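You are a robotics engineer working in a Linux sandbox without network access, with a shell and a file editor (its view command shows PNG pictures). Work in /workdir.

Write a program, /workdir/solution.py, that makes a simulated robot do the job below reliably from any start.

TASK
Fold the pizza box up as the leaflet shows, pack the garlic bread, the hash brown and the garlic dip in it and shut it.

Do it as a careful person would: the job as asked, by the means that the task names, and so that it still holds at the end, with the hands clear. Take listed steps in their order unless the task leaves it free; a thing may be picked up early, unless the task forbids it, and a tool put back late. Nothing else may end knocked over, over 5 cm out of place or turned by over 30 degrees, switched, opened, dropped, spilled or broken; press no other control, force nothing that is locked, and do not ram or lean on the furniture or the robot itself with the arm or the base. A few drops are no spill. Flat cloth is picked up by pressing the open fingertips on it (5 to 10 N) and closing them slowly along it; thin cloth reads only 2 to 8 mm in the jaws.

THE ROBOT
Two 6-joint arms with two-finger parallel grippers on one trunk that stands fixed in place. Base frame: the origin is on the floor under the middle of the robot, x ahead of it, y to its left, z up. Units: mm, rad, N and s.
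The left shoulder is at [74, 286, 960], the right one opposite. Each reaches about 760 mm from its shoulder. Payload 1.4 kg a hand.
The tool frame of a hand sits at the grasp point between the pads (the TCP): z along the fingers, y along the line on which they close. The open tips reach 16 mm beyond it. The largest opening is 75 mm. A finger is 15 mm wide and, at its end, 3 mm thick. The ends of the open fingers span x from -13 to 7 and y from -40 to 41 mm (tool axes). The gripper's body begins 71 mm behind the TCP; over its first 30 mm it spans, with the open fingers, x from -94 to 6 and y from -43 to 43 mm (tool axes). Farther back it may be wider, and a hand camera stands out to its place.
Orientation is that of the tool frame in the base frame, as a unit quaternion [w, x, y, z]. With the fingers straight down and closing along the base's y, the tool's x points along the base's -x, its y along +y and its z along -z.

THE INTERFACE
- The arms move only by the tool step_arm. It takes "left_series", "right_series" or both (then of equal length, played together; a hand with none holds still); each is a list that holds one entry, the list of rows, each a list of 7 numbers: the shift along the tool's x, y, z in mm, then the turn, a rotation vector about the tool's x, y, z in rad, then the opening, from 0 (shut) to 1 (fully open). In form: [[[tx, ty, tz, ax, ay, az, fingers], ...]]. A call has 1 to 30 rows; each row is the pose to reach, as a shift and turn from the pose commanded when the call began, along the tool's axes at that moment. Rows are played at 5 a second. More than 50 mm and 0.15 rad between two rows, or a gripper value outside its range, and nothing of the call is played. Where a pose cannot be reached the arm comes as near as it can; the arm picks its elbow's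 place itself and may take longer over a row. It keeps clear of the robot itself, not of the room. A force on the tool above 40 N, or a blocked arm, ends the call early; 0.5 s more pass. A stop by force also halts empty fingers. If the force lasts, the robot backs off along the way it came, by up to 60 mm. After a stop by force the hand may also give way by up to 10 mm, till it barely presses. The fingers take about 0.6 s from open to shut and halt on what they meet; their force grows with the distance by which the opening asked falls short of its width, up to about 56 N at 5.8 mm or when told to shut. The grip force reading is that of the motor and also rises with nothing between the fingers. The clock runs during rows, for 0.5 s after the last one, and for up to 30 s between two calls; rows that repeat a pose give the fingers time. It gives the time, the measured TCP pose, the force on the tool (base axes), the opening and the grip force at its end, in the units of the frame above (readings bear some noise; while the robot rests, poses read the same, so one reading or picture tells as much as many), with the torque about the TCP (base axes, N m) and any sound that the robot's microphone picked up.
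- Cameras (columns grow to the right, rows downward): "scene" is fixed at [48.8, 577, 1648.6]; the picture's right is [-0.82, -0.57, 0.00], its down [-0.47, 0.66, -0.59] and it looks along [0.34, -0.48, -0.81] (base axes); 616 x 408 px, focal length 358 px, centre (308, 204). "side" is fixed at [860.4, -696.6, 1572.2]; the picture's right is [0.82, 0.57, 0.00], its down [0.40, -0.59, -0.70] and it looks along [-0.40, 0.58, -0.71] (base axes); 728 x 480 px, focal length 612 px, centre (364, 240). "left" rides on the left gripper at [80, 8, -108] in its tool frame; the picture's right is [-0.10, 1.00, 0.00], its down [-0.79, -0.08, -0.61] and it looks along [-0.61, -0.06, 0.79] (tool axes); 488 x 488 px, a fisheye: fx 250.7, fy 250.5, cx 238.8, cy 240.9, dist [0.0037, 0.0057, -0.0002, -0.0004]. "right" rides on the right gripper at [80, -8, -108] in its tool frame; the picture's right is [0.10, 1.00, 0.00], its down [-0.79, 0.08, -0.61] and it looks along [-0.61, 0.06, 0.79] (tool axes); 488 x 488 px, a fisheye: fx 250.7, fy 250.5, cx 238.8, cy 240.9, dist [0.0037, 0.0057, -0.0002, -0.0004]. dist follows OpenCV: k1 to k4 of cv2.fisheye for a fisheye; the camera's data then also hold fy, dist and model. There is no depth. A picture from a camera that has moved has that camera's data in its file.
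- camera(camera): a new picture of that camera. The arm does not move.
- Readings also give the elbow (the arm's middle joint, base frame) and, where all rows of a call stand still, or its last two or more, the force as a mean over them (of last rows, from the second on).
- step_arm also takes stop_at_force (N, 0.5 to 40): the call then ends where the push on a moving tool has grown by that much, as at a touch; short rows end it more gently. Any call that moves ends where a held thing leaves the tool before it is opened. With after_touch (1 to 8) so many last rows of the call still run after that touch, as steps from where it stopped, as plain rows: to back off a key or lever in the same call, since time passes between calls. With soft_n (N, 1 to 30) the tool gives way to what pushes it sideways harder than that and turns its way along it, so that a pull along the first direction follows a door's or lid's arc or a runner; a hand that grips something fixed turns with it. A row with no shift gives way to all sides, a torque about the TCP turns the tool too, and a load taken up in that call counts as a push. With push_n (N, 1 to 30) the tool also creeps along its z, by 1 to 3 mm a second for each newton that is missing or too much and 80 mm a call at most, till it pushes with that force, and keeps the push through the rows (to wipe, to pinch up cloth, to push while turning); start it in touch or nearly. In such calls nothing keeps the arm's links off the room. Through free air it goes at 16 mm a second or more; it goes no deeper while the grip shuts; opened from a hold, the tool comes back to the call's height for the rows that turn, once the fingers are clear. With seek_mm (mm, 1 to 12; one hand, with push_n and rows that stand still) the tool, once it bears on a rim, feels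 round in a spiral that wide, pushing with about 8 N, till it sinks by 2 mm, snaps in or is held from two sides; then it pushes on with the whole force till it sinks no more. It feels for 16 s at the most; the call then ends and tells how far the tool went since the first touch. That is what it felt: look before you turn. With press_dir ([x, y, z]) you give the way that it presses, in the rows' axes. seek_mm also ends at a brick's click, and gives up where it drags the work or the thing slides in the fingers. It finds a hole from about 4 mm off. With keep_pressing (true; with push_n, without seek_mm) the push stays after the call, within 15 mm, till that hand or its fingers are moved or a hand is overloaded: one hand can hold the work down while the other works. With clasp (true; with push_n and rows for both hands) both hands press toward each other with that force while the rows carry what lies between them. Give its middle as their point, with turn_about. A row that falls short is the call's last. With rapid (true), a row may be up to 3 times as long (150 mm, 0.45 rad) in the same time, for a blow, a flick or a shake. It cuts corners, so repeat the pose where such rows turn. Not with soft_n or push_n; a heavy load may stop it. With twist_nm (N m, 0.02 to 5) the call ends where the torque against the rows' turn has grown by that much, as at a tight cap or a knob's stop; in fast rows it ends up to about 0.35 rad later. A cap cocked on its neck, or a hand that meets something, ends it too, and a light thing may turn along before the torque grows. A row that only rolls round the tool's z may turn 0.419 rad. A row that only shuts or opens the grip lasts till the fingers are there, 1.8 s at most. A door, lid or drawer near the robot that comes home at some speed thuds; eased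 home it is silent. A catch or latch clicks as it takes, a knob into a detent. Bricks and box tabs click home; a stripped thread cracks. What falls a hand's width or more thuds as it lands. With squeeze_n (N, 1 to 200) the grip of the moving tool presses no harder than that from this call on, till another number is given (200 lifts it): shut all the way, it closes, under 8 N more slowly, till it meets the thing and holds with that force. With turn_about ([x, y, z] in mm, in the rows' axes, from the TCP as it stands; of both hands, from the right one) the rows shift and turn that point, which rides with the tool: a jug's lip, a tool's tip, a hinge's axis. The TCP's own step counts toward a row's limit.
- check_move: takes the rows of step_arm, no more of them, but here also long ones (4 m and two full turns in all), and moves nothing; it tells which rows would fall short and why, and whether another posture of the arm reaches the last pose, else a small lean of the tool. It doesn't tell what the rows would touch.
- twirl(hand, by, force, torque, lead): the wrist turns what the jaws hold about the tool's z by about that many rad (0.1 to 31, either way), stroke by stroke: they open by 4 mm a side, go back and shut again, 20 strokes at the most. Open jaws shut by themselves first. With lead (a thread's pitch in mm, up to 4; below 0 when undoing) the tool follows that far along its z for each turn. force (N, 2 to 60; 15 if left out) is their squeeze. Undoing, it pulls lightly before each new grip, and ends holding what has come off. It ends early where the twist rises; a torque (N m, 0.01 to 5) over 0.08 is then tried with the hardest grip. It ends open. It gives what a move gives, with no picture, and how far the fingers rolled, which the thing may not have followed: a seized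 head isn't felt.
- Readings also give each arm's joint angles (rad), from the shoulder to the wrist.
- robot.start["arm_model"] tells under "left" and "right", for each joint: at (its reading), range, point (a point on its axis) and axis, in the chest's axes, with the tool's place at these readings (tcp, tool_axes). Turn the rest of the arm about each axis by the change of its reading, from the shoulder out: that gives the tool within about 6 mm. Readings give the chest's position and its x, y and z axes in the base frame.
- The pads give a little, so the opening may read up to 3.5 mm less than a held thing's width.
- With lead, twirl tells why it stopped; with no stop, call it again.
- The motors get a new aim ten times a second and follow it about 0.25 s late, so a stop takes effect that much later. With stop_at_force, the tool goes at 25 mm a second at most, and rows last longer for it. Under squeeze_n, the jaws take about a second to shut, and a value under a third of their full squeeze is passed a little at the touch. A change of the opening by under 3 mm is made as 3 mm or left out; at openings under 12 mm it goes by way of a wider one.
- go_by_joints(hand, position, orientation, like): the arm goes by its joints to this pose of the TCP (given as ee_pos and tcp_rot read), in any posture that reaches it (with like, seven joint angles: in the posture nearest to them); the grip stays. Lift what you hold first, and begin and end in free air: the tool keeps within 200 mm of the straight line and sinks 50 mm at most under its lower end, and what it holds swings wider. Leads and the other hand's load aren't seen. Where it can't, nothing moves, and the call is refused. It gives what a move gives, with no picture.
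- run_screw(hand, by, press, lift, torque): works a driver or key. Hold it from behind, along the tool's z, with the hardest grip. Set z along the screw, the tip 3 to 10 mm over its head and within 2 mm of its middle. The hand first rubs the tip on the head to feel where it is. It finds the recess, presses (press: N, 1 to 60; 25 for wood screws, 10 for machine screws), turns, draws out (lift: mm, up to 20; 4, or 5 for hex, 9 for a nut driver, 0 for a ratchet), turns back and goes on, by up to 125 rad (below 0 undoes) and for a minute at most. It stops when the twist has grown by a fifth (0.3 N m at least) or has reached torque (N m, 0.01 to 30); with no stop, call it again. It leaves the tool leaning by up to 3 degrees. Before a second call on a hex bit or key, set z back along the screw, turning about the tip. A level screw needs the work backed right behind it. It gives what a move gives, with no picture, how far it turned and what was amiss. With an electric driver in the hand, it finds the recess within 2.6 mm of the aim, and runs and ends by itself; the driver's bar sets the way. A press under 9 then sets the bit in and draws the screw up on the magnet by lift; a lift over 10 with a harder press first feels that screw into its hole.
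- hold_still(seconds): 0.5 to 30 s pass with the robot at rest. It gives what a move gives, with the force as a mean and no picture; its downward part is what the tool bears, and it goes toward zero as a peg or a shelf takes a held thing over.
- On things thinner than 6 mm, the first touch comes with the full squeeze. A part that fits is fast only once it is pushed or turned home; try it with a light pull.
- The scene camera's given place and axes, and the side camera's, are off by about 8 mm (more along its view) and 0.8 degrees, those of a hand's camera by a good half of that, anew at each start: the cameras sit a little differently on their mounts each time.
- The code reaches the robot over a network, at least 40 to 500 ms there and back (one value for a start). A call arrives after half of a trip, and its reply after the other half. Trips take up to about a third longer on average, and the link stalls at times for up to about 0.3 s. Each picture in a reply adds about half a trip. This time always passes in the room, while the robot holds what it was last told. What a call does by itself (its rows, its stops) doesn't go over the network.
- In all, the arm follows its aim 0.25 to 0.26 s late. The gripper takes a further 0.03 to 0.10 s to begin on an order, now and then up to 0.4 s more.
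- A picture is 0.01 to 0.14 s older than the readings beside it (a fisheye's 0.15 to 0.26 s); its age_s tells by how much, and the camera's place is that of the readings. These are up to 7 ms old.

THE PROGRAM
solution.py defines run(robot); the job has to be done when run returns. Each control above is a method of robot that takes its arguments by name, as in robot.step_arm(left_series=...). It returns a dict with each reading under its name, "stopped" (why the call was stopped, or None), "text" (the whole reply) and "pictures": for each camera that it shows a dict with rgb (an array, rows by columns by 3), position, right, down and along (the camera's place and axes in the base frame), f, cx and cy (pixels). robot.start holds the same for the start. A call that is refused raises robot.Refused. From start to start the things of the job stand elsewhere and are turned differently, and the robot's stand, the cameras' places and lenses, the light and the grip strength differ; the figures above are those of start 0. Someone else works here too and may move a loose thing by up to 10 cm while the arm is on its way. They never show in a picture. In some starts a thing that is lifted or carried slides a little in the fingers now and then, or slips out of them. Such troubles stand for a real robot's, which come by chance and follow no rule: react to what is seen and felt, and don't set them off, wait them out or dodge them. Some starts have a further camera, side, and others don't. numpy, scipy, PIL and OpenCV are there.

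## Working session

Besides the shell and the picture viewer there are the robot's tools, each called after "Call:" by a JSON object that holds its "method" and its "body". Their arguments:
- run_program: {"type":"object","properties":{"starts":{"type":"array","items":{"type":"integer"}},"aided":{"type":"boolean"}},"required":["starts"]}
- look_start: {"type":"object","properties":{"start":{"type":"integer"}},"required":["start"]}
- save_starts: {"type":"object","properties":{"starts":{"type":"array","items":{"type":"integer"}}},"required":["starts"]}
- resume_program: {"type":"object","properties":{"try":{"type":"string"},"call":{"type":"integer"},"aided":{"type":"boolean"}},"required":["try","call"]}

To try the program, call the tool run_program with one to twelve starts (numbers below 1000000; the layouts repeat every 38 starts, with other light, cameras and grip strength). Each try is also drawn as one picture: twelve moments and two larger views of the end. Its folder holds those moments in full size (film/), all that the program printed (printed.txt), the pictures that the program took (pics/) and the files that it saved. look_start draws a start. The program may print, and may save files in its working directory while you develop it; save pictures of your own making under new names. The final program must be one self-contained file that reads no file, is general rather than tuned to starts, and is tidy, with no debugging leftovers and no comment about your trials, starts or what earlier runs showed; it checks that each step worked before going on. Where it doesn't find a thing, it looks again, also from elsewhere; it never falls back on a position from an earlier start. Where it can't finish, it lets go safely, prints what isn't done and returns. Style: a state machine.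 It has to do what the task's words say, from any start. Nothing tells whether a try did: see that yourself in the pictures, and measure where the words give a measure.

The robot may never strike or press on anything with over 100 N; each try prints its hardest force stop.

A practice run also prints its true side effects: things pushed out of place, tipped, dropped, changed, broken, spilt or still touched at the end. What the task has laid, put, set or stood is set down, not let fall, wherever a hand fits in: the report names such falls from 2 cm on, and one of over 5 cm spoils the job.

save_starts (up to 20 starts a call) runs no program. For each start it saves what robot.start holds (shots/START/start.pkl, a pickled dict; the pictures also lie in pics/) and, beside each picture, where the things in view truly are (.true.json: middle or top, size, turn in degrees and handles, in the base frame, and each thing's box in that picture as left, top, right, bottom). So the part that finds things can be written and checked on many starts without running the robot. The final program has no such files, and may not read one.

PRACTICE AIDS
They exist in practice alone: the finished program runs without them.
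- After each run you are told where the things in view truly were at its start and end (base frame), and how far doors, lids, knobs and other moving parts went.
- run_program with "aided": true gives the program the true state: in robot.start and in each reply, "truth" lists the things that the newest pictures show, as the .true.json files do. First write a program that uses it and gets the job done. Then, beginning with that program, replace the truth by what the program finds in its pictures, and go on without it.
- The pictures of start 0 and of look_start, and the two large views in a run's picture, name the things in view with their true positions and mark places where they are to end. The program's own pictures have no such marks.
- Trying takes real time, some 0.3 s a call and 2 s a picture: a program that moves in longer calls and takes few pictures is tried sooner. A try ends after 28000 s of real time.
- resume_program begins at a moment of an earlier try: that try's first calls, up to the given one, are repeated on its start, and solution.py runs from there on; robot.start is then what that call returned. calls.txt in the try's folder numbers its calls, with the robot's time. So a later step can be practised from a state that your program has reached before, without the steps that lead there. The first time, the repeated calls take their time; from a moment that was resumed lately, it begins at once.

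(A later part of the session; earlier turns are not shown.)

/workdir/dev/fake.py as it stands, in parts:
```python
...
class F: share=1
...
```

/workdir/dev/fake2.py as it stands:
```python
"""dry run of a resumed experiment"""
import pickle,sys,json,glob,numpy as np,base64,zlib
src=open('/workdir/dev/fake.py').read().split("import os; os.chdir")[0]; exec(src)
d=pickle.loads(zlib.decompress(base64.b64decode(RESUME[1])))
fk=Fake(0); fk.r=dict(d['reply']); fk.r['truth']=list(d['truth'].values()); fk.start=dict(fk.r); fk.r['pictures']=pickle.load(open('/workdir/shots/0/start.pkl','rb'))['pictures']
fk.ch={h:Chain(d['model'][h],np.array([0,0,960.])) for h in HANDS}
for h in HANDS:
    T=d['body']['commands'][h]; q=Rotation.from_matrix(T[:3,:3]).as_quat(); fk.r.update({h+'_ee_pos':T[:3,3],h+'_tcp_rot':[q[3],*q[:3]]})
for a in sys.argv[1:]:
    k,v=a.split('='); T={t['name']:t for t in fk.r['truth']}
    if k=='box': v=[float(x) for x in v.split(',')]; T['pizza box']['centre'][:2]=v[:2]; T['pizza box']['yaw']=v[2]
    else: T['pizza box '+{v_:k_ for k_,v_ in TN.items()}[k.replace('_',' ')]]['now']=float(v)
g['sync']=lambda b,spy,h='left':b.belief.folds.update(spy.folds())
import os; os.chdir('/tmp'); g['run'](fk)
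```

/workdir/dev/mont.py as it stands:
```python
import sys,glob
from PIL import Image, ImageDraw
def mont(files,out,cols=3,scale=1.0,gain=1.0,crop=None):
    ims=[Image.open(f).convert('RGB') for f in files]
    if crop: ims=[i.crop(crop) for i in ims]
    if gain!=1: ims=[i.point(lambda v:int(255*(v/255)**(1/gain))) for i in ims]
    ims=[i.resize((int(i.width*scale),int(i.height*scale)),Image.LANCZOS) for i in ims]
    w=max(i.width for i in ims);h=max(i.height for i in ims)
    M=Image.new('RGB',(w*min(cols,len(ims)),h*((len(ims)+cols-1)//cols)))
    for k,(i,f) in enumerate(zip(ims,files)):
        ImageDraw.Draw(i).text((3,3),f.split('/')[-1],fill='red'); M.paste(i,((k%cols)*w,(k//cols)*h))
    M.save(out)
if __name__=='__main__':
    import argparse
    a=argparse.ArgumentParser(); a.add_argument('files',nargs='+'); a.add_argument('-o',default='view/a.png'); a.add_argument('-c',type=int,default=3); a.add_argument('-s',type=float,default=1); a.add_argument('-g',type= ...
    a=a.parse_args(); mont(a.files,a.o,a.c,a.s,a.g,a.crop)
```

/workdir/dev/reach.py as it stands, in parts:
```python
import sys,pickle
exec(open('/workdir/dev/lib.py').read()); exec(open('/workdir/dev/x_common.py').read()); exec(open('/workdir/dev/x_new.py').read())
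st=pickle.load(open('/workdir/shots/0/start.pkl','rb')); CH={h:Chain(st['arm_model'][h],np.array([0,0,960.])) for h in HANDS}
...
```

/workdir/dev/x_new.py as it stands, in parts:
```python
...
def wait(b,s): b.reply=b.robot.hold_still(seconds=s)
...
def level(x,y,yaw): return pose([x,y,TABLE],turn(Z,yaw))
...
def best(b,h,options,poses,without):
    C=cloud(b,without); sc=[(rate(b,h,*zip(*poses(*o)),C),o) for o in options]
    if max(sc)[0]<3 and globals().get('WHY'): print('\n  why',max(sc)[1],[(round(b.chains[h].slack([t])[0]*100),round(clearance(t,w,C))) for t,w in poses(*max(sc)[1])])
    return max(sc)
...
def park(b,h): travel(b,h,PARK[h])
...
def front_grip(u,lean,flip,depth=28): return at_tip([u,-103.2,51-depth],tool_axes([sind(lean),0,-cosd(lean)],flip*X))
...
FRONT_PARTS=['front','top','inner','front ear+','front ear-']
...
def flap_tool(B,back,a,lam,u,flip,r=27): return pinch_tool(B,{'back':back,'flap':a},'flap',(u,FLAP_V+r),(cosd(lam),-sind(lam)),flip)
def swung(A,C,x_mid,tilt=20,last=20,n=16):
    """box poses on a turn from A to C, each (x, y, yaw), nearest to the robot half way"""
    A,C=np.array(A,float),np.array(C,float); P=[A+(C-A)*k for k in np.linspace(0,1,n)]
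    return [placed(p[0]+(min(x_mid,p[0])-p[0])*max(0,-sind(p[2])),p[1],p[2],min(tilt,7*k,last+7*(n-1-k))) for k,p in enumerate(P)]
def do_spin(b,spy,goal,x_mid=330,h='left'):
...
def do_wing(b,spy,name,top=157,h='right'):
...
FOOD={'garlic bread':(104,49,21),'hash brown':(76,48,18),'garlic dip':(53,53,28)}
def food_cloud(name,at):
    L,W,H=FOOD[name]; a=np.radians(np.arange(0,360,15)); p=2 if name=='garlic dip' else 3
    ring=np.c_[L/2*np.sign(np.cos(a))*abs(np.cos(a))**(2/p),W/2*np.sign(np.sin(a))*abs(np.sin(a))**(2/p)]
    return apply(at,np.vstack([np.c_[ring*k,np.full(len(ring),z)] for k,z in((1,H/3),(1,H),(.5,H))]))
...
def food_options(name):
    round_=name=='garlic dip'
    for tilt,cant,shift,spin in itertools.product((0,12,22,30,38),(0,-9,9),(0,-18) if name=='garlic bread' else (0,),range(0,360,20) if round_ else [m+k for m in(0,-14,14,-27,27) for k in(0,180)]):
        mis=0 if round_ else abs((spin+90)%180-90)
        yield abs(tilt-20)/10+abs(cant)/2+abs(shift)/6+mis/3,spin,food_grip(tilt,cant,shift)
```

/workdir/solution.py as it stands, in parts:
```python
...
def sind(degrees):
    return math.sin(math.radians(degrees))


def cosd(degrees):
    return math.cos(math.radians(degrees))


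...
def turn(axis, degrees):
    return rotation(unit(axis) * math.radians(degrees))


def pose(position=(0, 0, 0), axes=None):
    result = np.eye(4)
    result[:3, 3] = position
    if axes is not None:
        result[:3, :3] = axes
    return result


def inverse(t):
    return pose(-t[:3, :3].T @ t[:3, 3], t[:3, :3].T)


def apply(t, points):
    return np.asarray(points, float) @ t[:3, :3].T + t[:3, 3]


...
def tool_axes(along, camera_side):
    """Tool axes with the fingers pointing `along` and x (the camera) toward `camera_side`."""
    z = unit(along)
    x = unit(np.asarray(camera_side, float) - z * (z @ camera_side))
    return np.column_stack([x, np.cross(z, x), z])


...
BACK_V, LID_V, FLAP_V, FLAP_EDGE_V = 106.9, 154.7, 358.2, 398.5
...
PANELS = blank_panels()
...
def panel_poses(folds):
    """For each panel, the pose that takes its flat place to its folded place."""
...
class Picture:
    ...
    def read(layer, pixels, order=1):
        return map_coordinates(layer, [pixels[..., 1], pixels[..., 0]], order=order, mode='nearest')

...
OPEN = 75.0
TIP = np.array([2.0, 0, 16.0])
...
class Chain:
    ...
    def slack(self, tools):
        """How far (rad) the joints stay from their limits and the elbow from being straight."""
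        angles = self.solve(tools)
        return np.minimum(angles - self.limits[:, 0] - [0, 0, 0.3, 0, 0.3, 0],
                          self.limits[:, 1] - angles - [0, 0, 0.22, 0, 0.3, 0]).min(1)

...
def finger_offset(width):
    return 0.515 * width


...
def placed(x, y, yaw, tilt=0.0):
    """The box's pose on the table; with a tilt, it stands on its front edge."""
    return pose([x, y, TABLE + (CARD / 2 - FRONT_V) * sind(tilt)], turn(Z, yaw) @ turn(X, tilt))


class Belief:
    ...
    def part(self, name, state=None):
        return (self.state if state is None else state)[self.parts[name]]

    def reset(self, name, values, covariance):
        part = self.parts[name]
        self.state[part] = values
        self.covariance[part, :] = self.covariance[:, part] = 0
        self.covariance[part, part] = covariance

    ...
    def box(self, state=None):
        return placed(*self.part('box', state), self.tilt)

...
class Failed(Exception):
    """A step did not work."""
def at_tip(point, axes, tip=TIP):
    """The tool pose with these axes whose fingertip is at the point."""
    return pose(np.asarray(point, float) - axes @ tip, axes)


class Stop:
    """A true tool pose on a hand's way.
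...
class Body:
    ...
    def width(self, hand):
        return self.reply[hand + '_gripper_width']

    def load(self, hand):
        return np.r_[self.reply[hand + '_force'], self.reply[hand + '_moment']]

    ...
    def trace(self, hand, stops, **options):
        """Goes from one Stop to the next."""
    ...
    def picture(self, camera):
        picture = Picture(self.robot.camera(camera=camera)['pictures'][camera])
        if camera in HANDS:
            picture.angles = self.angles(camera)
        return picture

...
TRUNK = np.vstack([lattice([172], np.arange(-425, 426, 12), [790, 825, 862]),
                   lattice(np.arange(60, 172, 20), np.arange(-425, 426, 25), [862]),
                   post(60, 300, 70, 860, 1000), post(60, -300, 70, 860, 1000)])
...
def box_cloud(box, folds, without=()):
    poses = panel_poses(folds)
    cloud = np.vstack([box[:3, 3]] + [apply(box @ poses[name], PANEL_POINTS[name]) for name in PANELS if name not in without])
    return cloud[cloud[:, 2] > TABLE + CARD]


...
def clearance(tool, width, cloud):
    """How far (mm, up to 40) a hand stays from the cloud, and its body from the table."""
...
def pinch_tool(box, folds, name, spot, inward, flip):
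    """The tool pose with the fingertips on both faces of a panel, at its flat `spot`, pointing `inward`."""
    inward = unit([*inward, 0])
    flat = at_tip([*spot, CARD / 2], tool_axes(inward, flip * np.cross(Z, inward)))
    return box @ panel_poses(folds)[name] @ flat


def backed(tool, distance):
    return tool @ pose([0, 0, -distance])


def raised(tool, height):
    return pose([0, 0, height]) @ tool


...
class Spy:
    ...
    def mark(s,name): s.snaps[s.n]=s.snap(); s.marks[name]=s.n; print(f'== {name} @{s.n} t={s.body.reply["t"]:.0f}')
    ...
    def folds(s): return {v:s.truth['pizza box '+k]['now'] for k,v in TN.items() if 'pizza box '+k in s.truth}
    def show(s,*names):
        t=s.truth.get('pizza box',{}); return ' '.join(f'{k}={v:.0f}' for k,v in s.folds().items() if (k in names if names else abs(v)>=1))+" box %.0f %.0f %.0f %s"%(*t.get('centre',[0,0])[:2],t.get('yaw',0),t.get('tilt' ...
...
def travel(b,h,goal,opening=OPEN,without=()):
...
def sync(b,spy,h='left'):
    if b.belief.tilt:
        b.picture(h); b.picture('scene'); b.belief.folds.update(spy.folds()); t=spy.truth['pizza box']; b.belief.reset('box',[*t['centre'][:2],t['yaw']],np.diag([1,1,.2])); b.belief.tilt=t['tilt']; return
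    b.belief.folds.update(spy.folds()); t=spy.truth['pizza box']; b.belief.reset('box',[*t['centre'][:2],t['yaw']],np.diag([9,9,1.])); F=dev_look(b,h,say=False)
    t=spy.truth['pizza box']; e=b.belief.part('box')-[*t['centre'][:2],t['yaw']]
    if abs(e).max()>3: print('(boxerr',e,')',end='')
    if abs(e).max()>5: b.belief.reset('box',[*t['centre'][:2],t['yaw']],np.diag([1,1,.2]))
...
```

```bash
cd /workdir; cat >> dev/x_new.py <<'P'
def do_unspin(b,spy,goal,x_mid=330,h='left'):
    A=b.belief.part('box').copy(); A[2]=A[2]%360-360; K=b.grip; G=level(*goal)
    b.trace(h,[Stop(P@K) for P in swung(A,goal,x_mid,20,0,first=20)[1:]]+[Stop(G@K,rows=2),Stop(G@K,36),Stop(backed(G@K,60))]); b.belief.tilt=0; b.belief.reset('box',goal,np.diag([25,25,4.])); sync(b,spy,h); print('unspin',spy.show('back','lid','wing+','wing-'))
def do_flap(b,spy,top=132,h='left'):
    B=b.belief.box(); F=spy.folds(); b0=F['back']; l0=F['lid']
    def tool(B,back,a,lam,u,f,r=16): return pinch_tool(B,{'back':back,'lid':l0,'flap':a},'flap',(u,FLAP_V+r),(cosd(lam),-sind(lam)),f)
    def tools(B,lam,u,f,a0,b1,n=7): return [tool(B,b0+(b1-b0)*k,a0+(top-a0)*k,lam,u,f) for k in np.linspace(0,1,n)]
    for b1 in (b0,b0-8,b0-16,b0-24):
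        s,(lam,u,f,a0)=best(b,h,list(itertools.product((90,70,50),(-40,0),(1,-1),(0,20))),lambda lam,u,f,a0:[(t,5) for t in [backed(tools(B,lam,u,f,a0,b1)[0],60)]+tools(B,lam,u,f,a0,b1)],['lid','flap','wing+','wing-','back'])
        if s>8: break
    print('flap',lam,u,f,a0,'%.0f %.0f'%(b1,s),end='')
    E=lambda:at_tip(apply(tool(b.belief.box(),b0,0,lam,u,f),TIP),tools(b.belief.box(),lam,u,f,a0,b1)[0][:3,:3])
    travel(b,h,backed(E(),60),56); sync(b,spy,h); B=b.belief.box(); T=tools(B,lam,u,f,a0,b1,19)
    b.trace(h,[Stop(E(),pace=25),Stop(E()),Stop(T[0],20),Stop(T[0],0,rows=2)],squeeze_n=200); print(' w%.1f'%b.width(h),spy.show('flap','back'),end='')
    b.trace(h,[Stop(t) for t in T[1:]+T[-1:]*2]); wait(b,6); print(' bent',spy.show('flap','back','lid','wing+','wing-'),'w%.1f'%b.width(h),b.load(h)); b.picture('scene')
    T=[tool(B,b1+(b0-b1)*k,top+(.59*top-top)*k,lam,u,f) for k in np.linspace(0,1,8)[1:]]
    b.trace(h,[Stop(t) for t in T+T[-1:]]+[Stop(T[-1],40),Stop(backed(T[-1],55))]); sync(b,spy,h); print(' ->',spy.show('flap','back','lid','wing+','wing-'))
SLOT={'garlic bread':(42,5),'hash brown':(-42,42),'garlic dip':(-42,-40)}
def do_food(b,spy,name,h='right'):
    def at(k): t=spy.truth[k]; return pose([*t['centre'][:2],t['foot_top_z'][0]],turn(Z,t['yaw']))
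    B=b.belief.box(); ch=b.chains[h]; C=np.vstack([TRUNK,box_cloud(B,b.belief.folds)]+[food_cloud(j,at(j)) for j in FOOD if j!=name]); W=FOOD[name][1]
    def plan():
        for cost,spin,K in sorted(food_options(name),key=lambda o:o[0]):
            P=at(name)@pose(axes=turn(Z,spin))@K
            if ch.slack(np.array([P,raised(P,70)])).min()<.1 or clearance(P,70,C)<4: continue
            for w in (90,75,105,60) if name!='garlic dip' else (90,70,110,50,30):
                Q=B@pose([*SLOT[name],3],turn(Z,w))@K
                if ch.slack(np.array([Q,raised(Q,65)])).min()>.1 and clearance(Q,W+12,C)>3: return P,Q
        raise Failed('no grip')
    P,Q=plan(); travel(b,h,raised(P,60),OPEN); b.picture(h)
    b.trace(h,[Stop(P,pace=20),Stop(P),Stop(P,W+12),Stop(P,0)],squeeze_n=5); print(name,'w%.1f g%.1f'%(b.width(h),b.reply[h+'_gripper_force']),end='')
    b.trace(h,[Stop(raised(P,60),pace=20),Stop(raised(Q,67),pace=30,swing=True),Stop(raised(Q,67))]); b.picture(h); print(' w%.1f'%b.width(h),spy.truth[name]['centre'],end='')
    b.trace(h,[Stop(raised(Q,2),pace=20),Stop(raised(Q,2)),Stop(raised(Q,2),W+12,rows=2),Stop(raised(Q,65),pace=25)]); sync(b,spy,h); t=spy.truth[name]; print(' ->',apply(inverse(b.belief.box()),t['centre']),t['tilt'],spy.show('back'))
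def pusher(B,back,lid,L,e,lean,roll,u=-20,force=2.0):
    P=B@panel_poses({'back':back,'lid':lid})['lid']; along=turn(B[:3,1],-lean)@(B[:3,:3]@[0,-cosd(e),-sind(e)]); R=tool_axes(along,turn(along,roll)@-B[:3,0])
    off=2.5+(FLAP_V-LID_V-L+3)*max(0,sind(e-back-lid+9))
    return Stop(at_tip(apply(P,[u,LID_V+L,-off]),R),0,push=force*P[:3,2])
def push_path(b0,l0):
    P=[(b0+(88-b0)*k,l0+(14-l0)*k,182,48) for k in np.linspace(0,1,7)]+[(90,l,L,e) for l,L,e in((18,172,48),(26,160,50),(35,150,52))]
    return P,[(90,l,L,e) for l,L,e in((44,138,54),(53,128,56),(62,118,58),(71,110,60))]
def funnel(B,flip,tilt,w,down,u=0,v=-104,lift=0,**k):
    R=tool_axes(B[:3,:3]@[0,sind(tilt),-cosd(tilt)],flip*B[:3,0]); tip=TIP-np.sign(R[:,1]@B[:3,1])*Y*(finger_offset(w)+1.5)
    return Stop(at_tip(apply(B,[u,v,51+lift]),R,tip),w,push=-down*Z,tip=tip,**k)
def do_shut(b,spy):
    B=b.belief.box(); F=spy.folds(); say=lambda n:print(' '+n,spy.show('back','lid','flap','wing+','wing-'),b.load('left')[:3],b.load('right')[:3])
    s,(u,lean,f)=best(b,'right',list(itertools.product((0,-40),(0,15,25),(1,-1))),lambda u,lean,f:[(B@front_grip(u,lean,f),10),(backed(B@front_grip(u,lean,f),55),36),(funnel(B,f,32,0,0).tool,0),(funnel(B,f,21,8,0).tool,8)],FRONT_PARTS); print('hold',u,lean,f,'%.0f'%s)
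    K=front_grip(u,lean,f); travel(b,'right',backed(B@K,55),36); sync(b,spy,'right'); B=b.belief.box()
    b.trace('right',[Stop(B@K,pace=25),Stop(B@K),Stop(B@K,0),Stop(B@K,push=-8*Z,rows=3)],squeeze_n=200)
    A,D=push_path(F['back'],F['lid'])
    s,(ll,roll)=best(b,'left',list(itertools.product((0,15,30),(0,180,90,-90))),lambda ll,roll:[(pusher(B,*p,ll,roll).tool,0) for p in [(F['back']-10,F['lid'],205,48)]+A[::2]+D[::3]],list(PANELS)); print('push',ll,roll,'%.0f'%s)
    S=lambda *p,**k:pusher(B,*p,ll,roll,**k); T=S(*A[0]).tool; out=B[:3,:3]@[0,35,5]
    travel(b,'left',pose(out)@T,0); b.picture('left'); spy.mark('ready')
    b.trace('left',[S(*p) for p in A[:7]+A[6:7]],gripping=False); b.picture('left'); say('up')
    b.trace('left',[S(*p) for p in A[7:]+A[-1:]],gripping=False); b.picture('scene'); say('A')
    b.trace('right',[Stop(B@K,rows=2),Stop(B@K,36),Stop(backed(B@K,45)),funnel(B,f,32,0,0,lift=15),funnel(B,f,32,0,0,lift=15)],gripping=False); sync(b,spy,'right'); B=b.belief.box()
    b.trace('right',[funnel(B,f,32,0,0,rows=2),funnel(B,f,32,0,14,rows=3)],gripping=False); say('anchor'); print(apply(inverse(B)@b.tool('right'),TIP)); spy.mark('anchor')
    finish(b,spy,B,S,D,f,say)
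def finish(b,spy,B,S,D,f,say):
    b.trace('left',[S(*p) for p in D+D[-1:]*2],gripping=False); b.picture('right'); say('D'); spy.mark('D')
    b.trace('right',[funnel(B,f,26,0,14),funnel(B,f,21,0,14),funnel(B,f,21,8,14,rows=3)],gripping=False); b.picture('right'); say('funnel')
    b.trace('left',[S(90,l,106,60,force=3) for l in (74,77,80,82,82,82)],gripping=False); b.picture('right'); say('in'); spy.mark('in')
    b.trace('right',[funnel(B,f,21,8,0,rows=2),funnel(B,f,21,8,0,v=-125,lift=12),funnel(B,f,21,8,0,v=-170,lift=70)],gripping=False); b.picture('right'); say('away')
    b.trace('left',[S(90,86,106,60,force=4),S(90,90,106,60,force=5),S(90,90,106,60,force=10),S(90,90,106,60,force=10)],gripping=False); wait(b,6); b.picture('right'); say('home')
    T=S(90,90,106,60).tool; b.trace('left',[Stop(raised(T,25),rows=2),Stop(raised(T,90))],gripping=False); wait(b,3); b.picture('right'); b.picture('scene'); say('free')
P
python3 - <<'P'
s=open('/workdir/dev/x_new.py').read()
s=s.replace("def swung(A,C,x_mid,tilt=20,last=20,n=16)","def swung(A,C,x_mid,tilt=20,last=20,n=16,first=0)").replace("min(tilt,7*k,last+7*(n-1-k))","min(tilt,first+7*k,last+7*(n-1-k))")
open('/workdir/dev/x_new.py','w').write(s)
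P
cat > dev/e35.py <<'P'
def experiment(b,spy):
    g=(415,215,-197); b.trace('left',[Stop(placed(*g,20)@b.grip,push=-Z,rows=4),Stop(placed(*g,20)@b.grip,push=-Z)]); b.belief.reset('box',g,np.diag([25,25,4.]))
    do_wing(b,spy,'wing+'); park(b,'right'); spy.mark('wing+')
    do_unspin(b,spy,(365,145,-15)); spy.mark('unspin')
    do_flap(b,spy); park(b,'left'); spy.mark('flap')
    for k in FOOD: do_food(b,spy,k)
    spy.mark('food')
    do_shut(b,spy)
P
dev/mk dev/e35.py 058 169; echo WHY=1 >> solution.py;  python3 dev/fake2.py 2>&1 | cut -c1-200 | tail -42
```

```text
wing+ 10 0 27 40 w0.0 back=27 flap=-1 wing+=1 box 401 219 148 19 bent side-=89 back=27 lid=8 flap=-1 wing+=1 box 401 219 148 19 w0.0 [-0.3 -0.8 -1.2  0.  -0.  -0. ]
 -> side-=89 back=27 lid=8 flap=-1 wing+=1 box 401 219 148 19
== wing+ @178 t=477
unspin back=27 lid=8 wing-=92 wing+=1 box 401 219 148 19
== unspin @180 t=485

  why (50, 0, -1, 20) [(18, 40), (34, 40), (56, 40), (81, 40), (60, 40), (37, 40), (20, 40), (7, 40)]
flap 50 0 -1 20 19 14 w0.0 back=27 flap=-1 box 401 219 148 19 bent back=27 lid=8 flap=-1 wing-=92 wing+=1 box 401 219 148 19 w0.0 [-0.5 -0.5 -0.1  0.1 -0.   0.1]
 -> back=27 lid=8 flap=-1 wing-=92 wing+=1 box 401 219 148 19
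== flap @187 t=509
garlic bread w0.0 g0.0 w0.0 [444.0, -226.0, 760.0] -> [ 172.3 -337.9   20. ] 0 back=27 box 401 219 148 19
hash brown w0.0 g0.0 w0.0 [444.0, -136.0, 759.0] -> [ 149. -251.   19.] 0 back=27 box 401 219 148 19
garlic dip w0.0 g0.0 w0.0 [415.0, -56.0, 764.0] -> [ 100.3 -181.2   24. ] 0 back=27 box 401 219 148 19
== food @205 t=551
hold 0 0 -1 40

  why (30, -90) [(-22, 40), (-2, 40), (7, 40), (22, 40), (37, 40), (39, 40), (42, 40), (26, 40)]
push 30 -90 -17
FAILED no way
```

```bash
cd /workdir; python3 - <<'P'
s=open('/workdir/dev/x_new.py').read()
s=s.replace("P=[(b0+(88-b0)*k,l0+(14-l0)*k,182,48) for k","P=[(b0+(88-b0)*k,l0+(14-l0)*k,182,68-20*k) for k").replace("def pusher(B,back,lid,L,e,lean,roll,u=-20,force=2.0):","def pusher(B,back,lid,L,e,lean,roll,u=-35,force=2.0):")
s=s.replace("[(pusher(B,*p,ll,roll).tool,0) for p in [(F['back']-10,F['lid'],205,48)]+A[::2]+D[::3]]","[(pose(25*B[:3,1])@pusher(B,*A[0],ll,roll).tool,0)]+[(pusher(B,*p,ll,roll).tool,0) for p in A[::2]+D[::3]]").replace("out=B[:3,:3]@[0,35,5]","out=B[:3,:3]@[0,25,0]")
s=s.replace("""    off=2.5+(FLAP_V-LID_V-L+3)*max(0,sind(e-back-lid+9))
    return Stop(at_tip(apply(P,[u,LID_V+L,-off]),R),0,push=force*P[:3,2])""","""    a=max(0,e-back-lid+9); rest=FLAP_V-LID_V-L+1.5
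    return Stop(at_tip(apply(P,[u,LID_V+L+rest*(1-cosd(a)),-2.5-rest*sind(a)]),R),0,push=force*P[:3,2])""")
s=s.replace("itertools.product((0,15,30),(0,180,90,-90))),lambda ll,roll","itertools.product((0,12,24),(0,180))),lambda ll,roll")
open('/workdir/dev/x_new.py','w').write(s)
P
dev/mk dev/e35.py 058 169; echo WHY=1 >> solution.py;  python3 dev/fake2.py flap=78 wing+=92 2>&1 | cut -c1-160 | tail -22
```

```text
 -> back=27 lid=8 flap=78 wing-=92 wing+=92 box 401 219 148 19
== flap @187 t=510
garlic bread w0.0 g0.0 w0.0 [444.0, -226.0, 760.0] -> [ 172.3 -337.9   20. ] 0 back=27 box 401 219 148 19
hash brown w0.0 g0.0 w0.0 [444.0, -136.0, 759.0] -> [ 149. -251.   19.] 0 back=27 box 401 219 148 19
garlic dip w0.0 g0.0 w0.0 [415.0, -56.0, 764.0] -> [ 100.3 -181.2   24. ] 0 back=27 box 401 219 148 19
== food @205 t=552
hold 0 0 -1 40
push 24 0 23
== ready @209 t=560
 up back=27 lid=8 flap=78 wing-=92 wing+=92 box 401 219 148 19 [-0.5 -0.5 -0.1] [-0.3 -0.8 -1.2]
 A back=27 lid=8 flap=78 wing-=92 wing+=92 box 401 219 148 19 [-0.5 -0.5 -0.1] [-0.3 -0.8 -1.2]
 anchor back=27 lid=8 flap=78 wing-=92 wing+=92 box 401 219 148 19 [-0.5 -0.5 -0.1] [-0.3 -0.8 -1.2]
[  -1.1 -138.7   23.6]
== anchor @215 t=571
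 D back=27 lid=8 flap=78 wing-=92 wing+=92 box 401 219 148 19 [-0.5 -0.5 -0.1] [-0.3 -0.8 -1.2]
== D @217 t=573
 funnel back=27 lid=8 flap=78 wing-=92 wing+=92 box 401 219 148 19 [-0.5 -0.5 -0.1] [-0.3 -0.8 -1.2]
 in back=27 lid=8 flap=78 wing-=92 wing+=92 box 401 219 148 19 [-0.5 -0.5 -0.1] [-0.3 -0.8 -1.2]
== in @221 t=578
 away back=27 lid=8 flap=78 wing-=92 wing+=92 box 401 219 148 19 [-0.5 -0.5 -0.1] [-0.3 -0.8 -1.2]
 home back=27 lid=8 flap=78 wing-=92 wing+=92 box 401 219 148 19 [-0.5 -0.5 -0.1] [-0.3 -0.8 -1.2]
 free back=27 lid=8 flap=78 wing-=92 wing+=92 box 401 219 148 19 [-0.5 -0.5 -0.1] [-0.3 -0.8 -1.2]
```

Call:
{"method": "resume_program", "body": {"try": "058_start35", "call": 169, "aided": true}}

```text
start 35: the program ran to its end; ended at 591 s after 63 calls; force stops 1, the hardest at 49 N; side effects: order box front is still touched; order box inner is still touched; order box lid is still touched; order box flap is still touched; picture: runs/059_start35/film.png
truly, at the start (base frame, mm): pizza box middle [405.0, 235.0, 741.0], turned -11.0 degrees; garlic bread middle [444.0, -226.0, 760.0], turned -170.0 degrees; pizza box inside top [406.0, 237.0, 743.0], turned -11.0 degrees; hash brown middle [444.0, -136.0, 759.0], turned -180.0 degrees; garlic dip middle [415.0, -56.0, 764.0], turned -162.0 degrees; pizza box left front ear middle [257.0, 129.0, 741.0], turned to -0.0 degrees (shut 90.0, open 0.0); pizza box front wall middle [380.0, 107.0, 741.0], turned to -0.0 degrees (shut 90.0, open 0.0); pizza box wall top middle [375.0, 80.0, 741.0], turned to 0.0 degrees (shut 90.0, open 0.0); pizza box inner wall middle [370.0, 53.0, 741.0], turned to 0.0 degrees (shut 90.0, open 0.0); pizza box left side middle [282.0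, 259.0, 741.0], turned to 0.0 degrees (shut 90.0, open 0.0); pizza box right front ear middle [503.0, 81.0, 741.0], turned to -0.0 degrees (shut 90.0, open 0.0); order board middle [435.0, -142.0, 745.0], turned -174.0 degrees; pizza box right side middle [529.0, 211.0, 741.0], turned to 0.0 degrees (shut 90.0, open 0.0); pizza box left back ear middle [307.0, 387.0, 741.0], turned to 0.0 degrees (shut 90.0, open 0.0); pizza box back wall middle [431.0, 363.0, 741.0], turned to -0.0 degrees (shut 90.0, open 0.0); pizza box right back ear middle [554.0, 339.0, 741.0], turned to 0.0 degrees (shut 90.0, open 0.0)
truly, at the end (base frame, mm): pizza box middle [385.0, 75.0, 750.0], turned -22.0 degrees; garlic bread middle [394.0, 22.0, 765.0], turned -113.0 degrees; pizza box inside top [386.0, 77.0, 751.0], turned -22.0 degrees; hash brown middle [334.0, 85.0, 757.0], turned -113.0 degrees; garlic dip middle [296.0, 33.0, 762.0], turned -25.0 degrees; pizza box wall top middle [344.0, -19.0, 799.0], turned to 95.1 degrees (shut 90.0, open 0.0); pizza box front wall middle [344.0, -23.0, 775.0], turned to 89.4 degrees (shut 90.0, open 0.0); pizza box inner wall middle [346.0, -17.0, 775.0], turned to 85.4 degrees (shut 90.0, open 0.0); pizza box left front ear middle [278.0, 7.0, 770.0], turned to 89.6 degrees (shut 90.0, open 0.0); pizza box left back ear middle [353.0, 200.0, 767.0], turned to 89.3 degrees (shut 90.0, open 0.0); pizza box left lid wing middle [294.0, 119.0, 810.0], turned to 91.3 degrees (shut 90.0, open 0.0); pizza box lid middle [386.0, 93.0, 833.0], turned to 74.4 degrees (shut 90.0, open 0.0); pizza box back wall middle [424.0, 177.0, 773.0], turned to 85.2 degrees (shut 90.0, open 0.0); pizza box lid flap middle [345.0, 2.0, 889.0], turned to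 -54.9 degrees (shut 90.0, open 0.0); pizza box left side middle [289.0, 113.0, 767.0], turned to 89.7 degrees (shut 90.0, open 0.0); pizza box right back ear middle [491.0, 145.0, 778.0], turned to 89.3 degrees (shut 90.0, open 0.0)
truly, parts that move: pizza box left front ear turns from 90 (shut) to 0 (open) degrees: -0 at the start, -0 to 89.6 on the way, 89.6 at the end; pizza box front wall turns from 90 (shut) to 0 (open) degrees: -0 at the start, -0 to 89.9 on the way, 89.4 at the end; pizza box wall top turns from 90 (shut) to 0 (open) degrees: 0 at the start, 0 to 95.1 on the way, 95.1 at the end; pizza box inner wall turns from 90 (shut) to 0 (open) degrees: 0 at the start, 0 to 92 on the way, 85.4 at the end; pizza box left side turns from 90 (shut) to 0 (open) degrees: 0 at the start, 0 to 89.8 on the way, 89.7 at the end; pizza box right front ear turns from 90 (shut) to 0 (open) degrees: -0 at the start, -0 to 89.6 on the way, 89.6 at the end; pizza box right side turns from 90 (shut) to 0 (open) degrees: 0 at the start, 0 to 89.4 on the way, 89.4 at the end; pizza box left back ear turns from 90 (shut) to 0 (open) degrees: 0 at the start, 0 to 110.2 on the way, 89.3 at the end
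wing+ 10 0 27 40 w2.0 back=27 flap=-1 wing+=0 box 417 220 163 19 bent side-=90 back=26 lid=9 flap=-12 wing+=154 box 419 222 163 18 w2.0 [-0.6  0.2  0.4 -0.  -0.2  0.2]
 -> side-=90 back=26 lid=9 flap=-1 wing+=92 box 418 220 163 19
== wing+ @182 t=480
unspin back=23 lid=8 wing-=91 wing+=92 box 362 141 -16 
== unspin @185 t=489
flap 50 0 -1 20 23 8(boxerr [-0.4 -3.5  0.2] ) w2.2 back=23 flap=19 box 362 141 -16 1 bent back=22 lid=9 flap=132 wing-=91 wing+=92 box 362 135 -16 1 w2.2 [ 0.1 -0.4  1.1 -0.1  0.1  0. ]
 -> back=23 lid=8 flap=78 wing-=91 wing+=92 box 361 139 -16 
== flap @194 t=517
garlic bread w44.5 g1.7 w39.8 [401.0, 131.0, 812.0] -> [40.1  2.6 13. ] 0 back=23 box 361 139 -16 
hash brown w47.6 g3.3 w47.6 [334.0, 191.0, 817.0] -> [-39.8  39.6  12. ] 0 back=23 box 361 139 -16 
garlic dip w51.2 g6.4 w51.2 [309.0, 111.0, 823.0] -> [-42.3 -41.7  17. ] 0 back=23 box 361 139 -16 
== food @215 t=564
hold 0 0 -1 22
push 24 0 22
== ready @220 t=574
 up back=82 lid=21 flap=78 wing-=91 wing+=92 box 360 136 -16  [1.5 1.  0.5] [ 0.4 -0.1 10.3]
 A back=90 lid=22 flap=79 wing-=91 wing+=92 box 357 130 -14  [ 3.  16.2 10. ] [ 3.2  0.5 13.2]
 look right 9 0.01 1.5 [-2.7  0.7  0.2] {}
 anchor back=85 lid=18 flap=79 wing-=91 wing+=92 box 378 92 -21 26 [0.2 0.3 1. ] [-0.6 -0.3 12.7]
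[  -1.5 -121.1   39.6]
== anchor @227 t=585
 D back=91 lid=70 flap=-38 wing-=91 wing+=92 box 387 76 -23 6 [ 0.2 16.3 11.2] [ 0.8 -6.7 25.6]
== D @229 t=587
 funnel back=87 lid=73 flap=-56 wing-=91 wing+=92 box 385 76 -21 4 [ 1.6 13.6 11.2] [-0.2 -9.5 13. ]
FAILED the left arm stopped: stopped in row 4 (left hand): the force on the tool passed its limit at 49 N (the readings are from after the stop); the commanded pose is now the measured one
```

View /workdir/runs/059_start35/film.png

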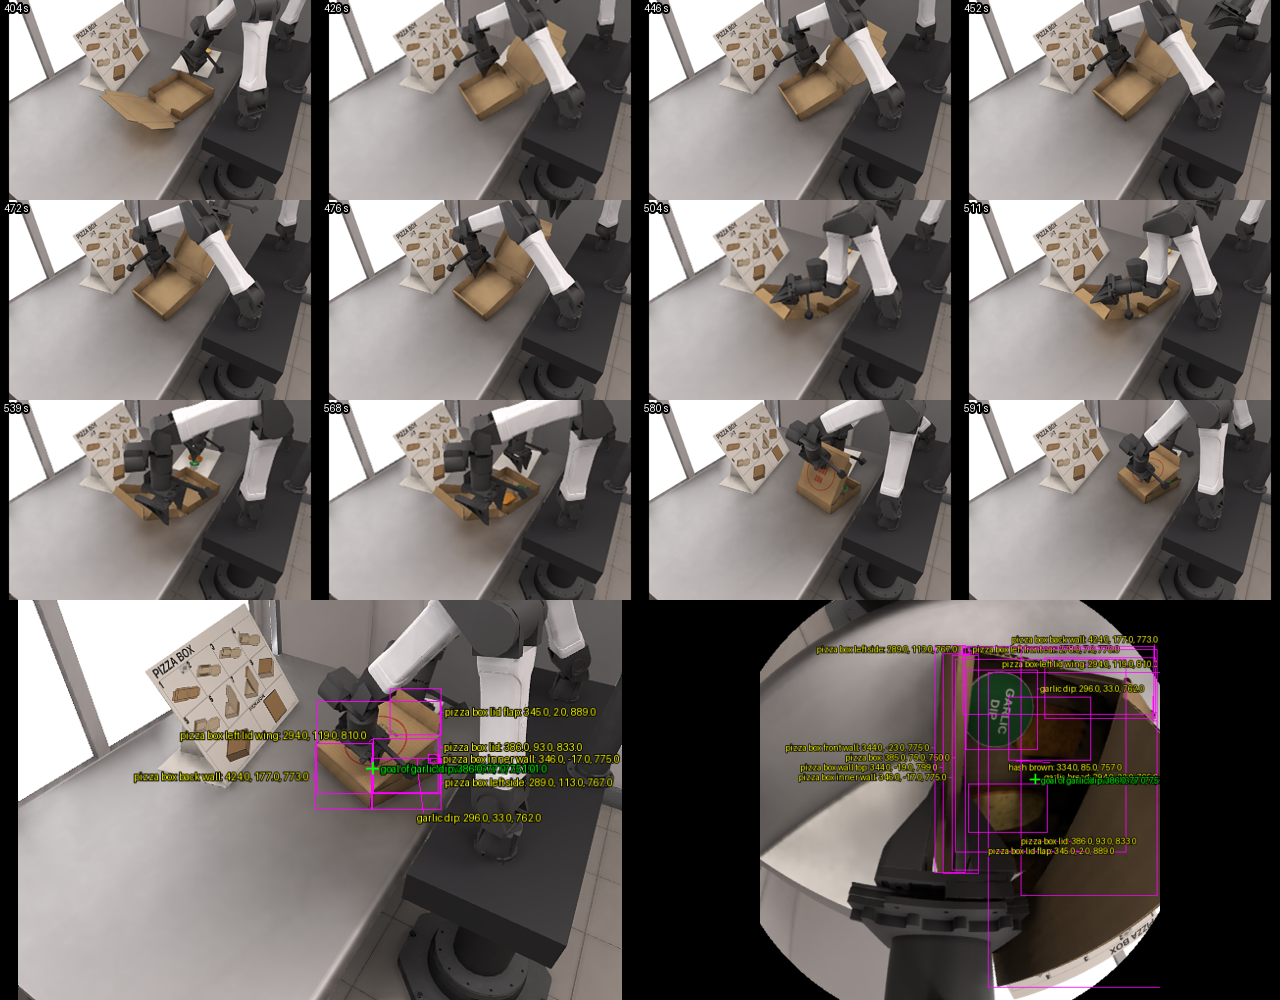

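```bash
cd /workdir; ls runs/059_start35/pics/*.png | tail -14; python3 dev/mont.py $(ls runs/059_start35/pics/*.png | tail -8) -c 4 -s 0.8 -g 1.5 -o view/b.png
```

```text
runs/059_start35/pics/248_right.png
runs/059_start35/pics/250_right.png
runs/059_start35/pics/254_right.png
runs/059_start35/pics/256_right.png
runs/059_start35/pics/258_right.png
runs/059_start35/pics/261_right.png
runs/059_start35/pics/263_right.png
runs/059_start35/pics/266_right.png
runs/059_start35/pics/269_left.png
runs/059_start35/pics/271_left.png
runs/059_start35/pics/273_scene.png
runs/059_start35/pics/275_right.png
runs/059_start35/pics/278_right.png
runs/059_start35/pics/280_right.png
```

View /workdir/view/b.png

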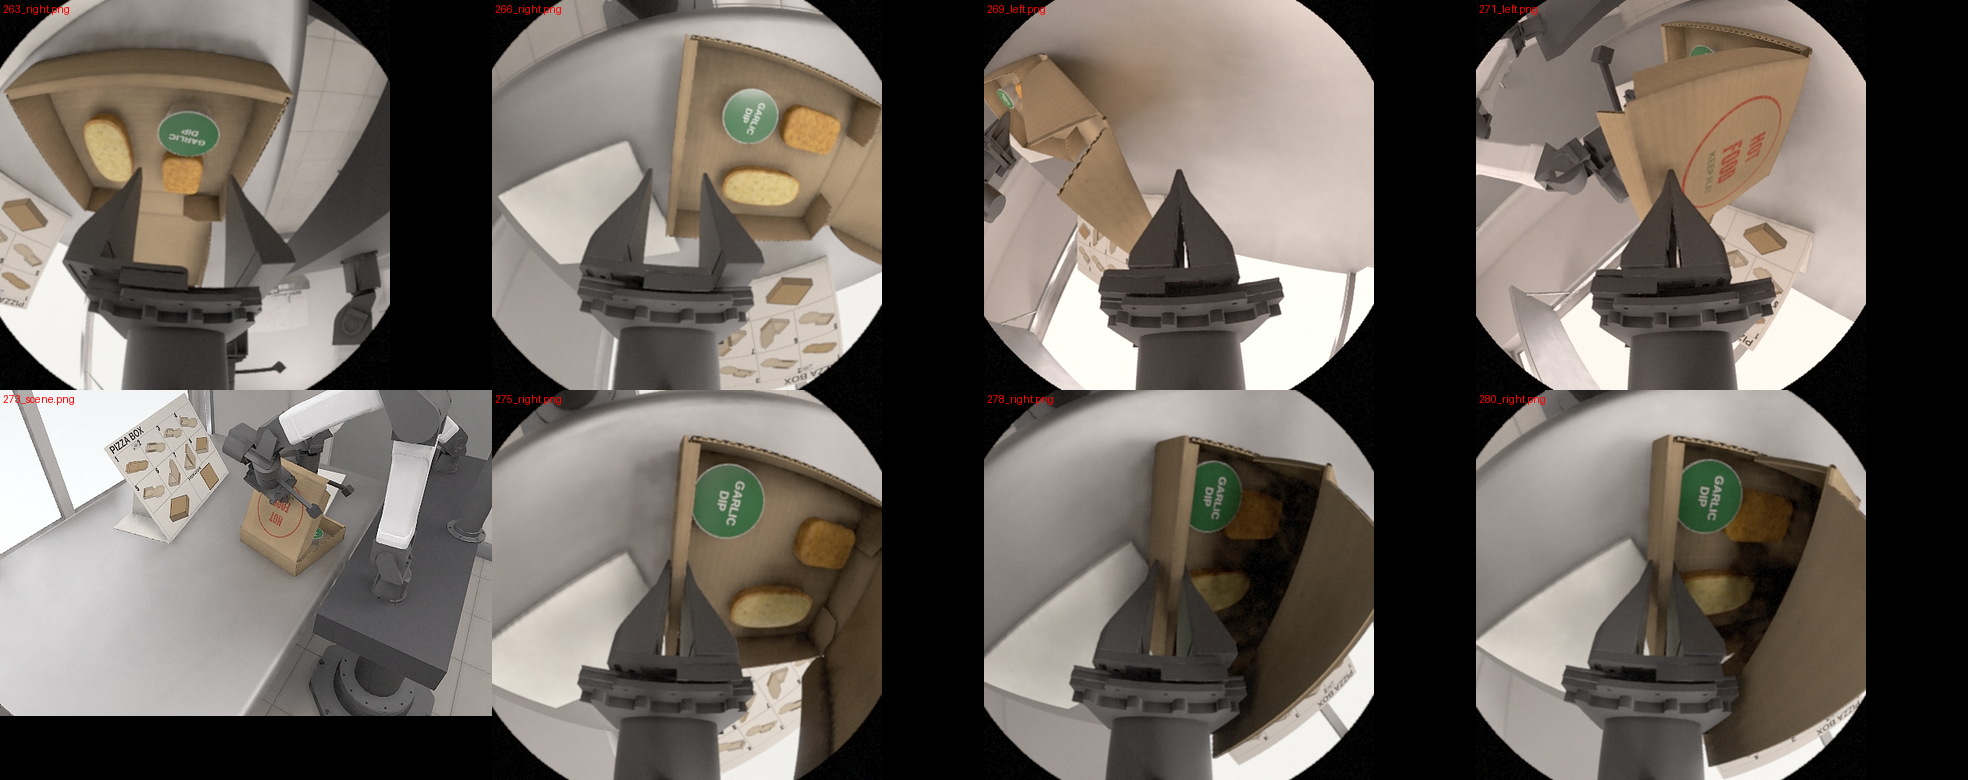

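```bash
cd /workdir; python3 dev/calls.py 059 216 232 left back lid flap 'back ear-' 'back ear+' wing- wing+ side- side+| cut -c1-200;  python3 dev/calls.py 059 216 232 right back lid | cut -c1-200; python3 - <<'P'
import pickle,cv2,numpy as np
D=pickle.load(open('/workdir/runs/059_start35/log.pkl','rb'))
print([(e['n'],round(e['true']['pizza box left back ear']['now'])) for e in D['log'] if e['name']!='camera'])
a=cv2.imread('/workdir/runs/059_start35/pics/273_scene.png')[110:250,280:450]; b=cv2.imread('/workdir/runs/059_start35/pics/271_left.png')[0:280,100:440]
a=cv2.resize(a,None,fx=5,fy=5,interpolation=cv2.INTER_CUBIC); b=cv2.resize(b,None,fx=2.5,fy=2.5,interpolation=cv2.INTER_CUBIC)
cv2.imwrite('/workdir/view/a.png',np.hstack([a,b]))
P
```

```text
219 -32,350,103 / -32,350,103 z 22,-22 w0 g37 F -0,0,-0 box 360,136,-16 23,7,78,82,81,91,92,90,89 
221 -35,73,231 / -35,73,231 z 17,-43 w0 g37 F 1,1,0 box 360,136,-16 82,21,78,82,81,91,92,89,89 
223 -17,58,168 / -17,58,168 z 21,-32 w0 g37 F -1,16,10 box 357,130,-14 90,22,79,90,81,91,92,89,89 
228 -63,59,77 / -63,59,77 z 24,-19 w0 g37 F -6,15,11 box 387,76,-23 91,70,-38,110,110,91,92,89,89 
232 -60,59,77 / -60,58,77 z 23,-22 w1 g3 F -4,6,14 box 385,75,-22 85,74,-55,89,89,91,92,90,89 STOP
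216 -2,-84,79 / -1,-123,79 z -0,0 w37 g0 F -1,-1,0 box 361,139,-16 23,8 
218 3,-97,24 / 3,-106,24 z 0,0 w9 g52 F 1,1,12 box 360,136,-16 23,8 
225 -9,-102,50 / -9,-111,46 z 0,25 w10 g52 F 1,1,-6 box 371,113,-19 90,26 
227 -12,-100,42 / -11,-108,37 z -1,27 w9 g52 F -0,-0,13 box 378,92,-21 85,18 
230 -18,-93,42 / -18,-106,38 z 1,14 w13 g52 F 3,-9,13 box 385,76,-21 87,73 
[(170, 82), (171, 82), (174, 82), (175, 83), (176, 83), (179, 83), (182, 83), (183, 83), (184, 83), (186, 83), (188, 83), (189, 82), (190, 82), (192, 82), (194, 82), (195, 82), (197, 82), (198, 82), (200, 82), (202, 82), (204, 82), (205, 82), (207, 82), (209, 82), (211, 82), (212, 82), (214, 82), (216, 82), (218, 82), (219, 82), (221, 82), (223, 90), (225, 90), (227, 89), (228, 110), (230, 89), (232, 89)]
```

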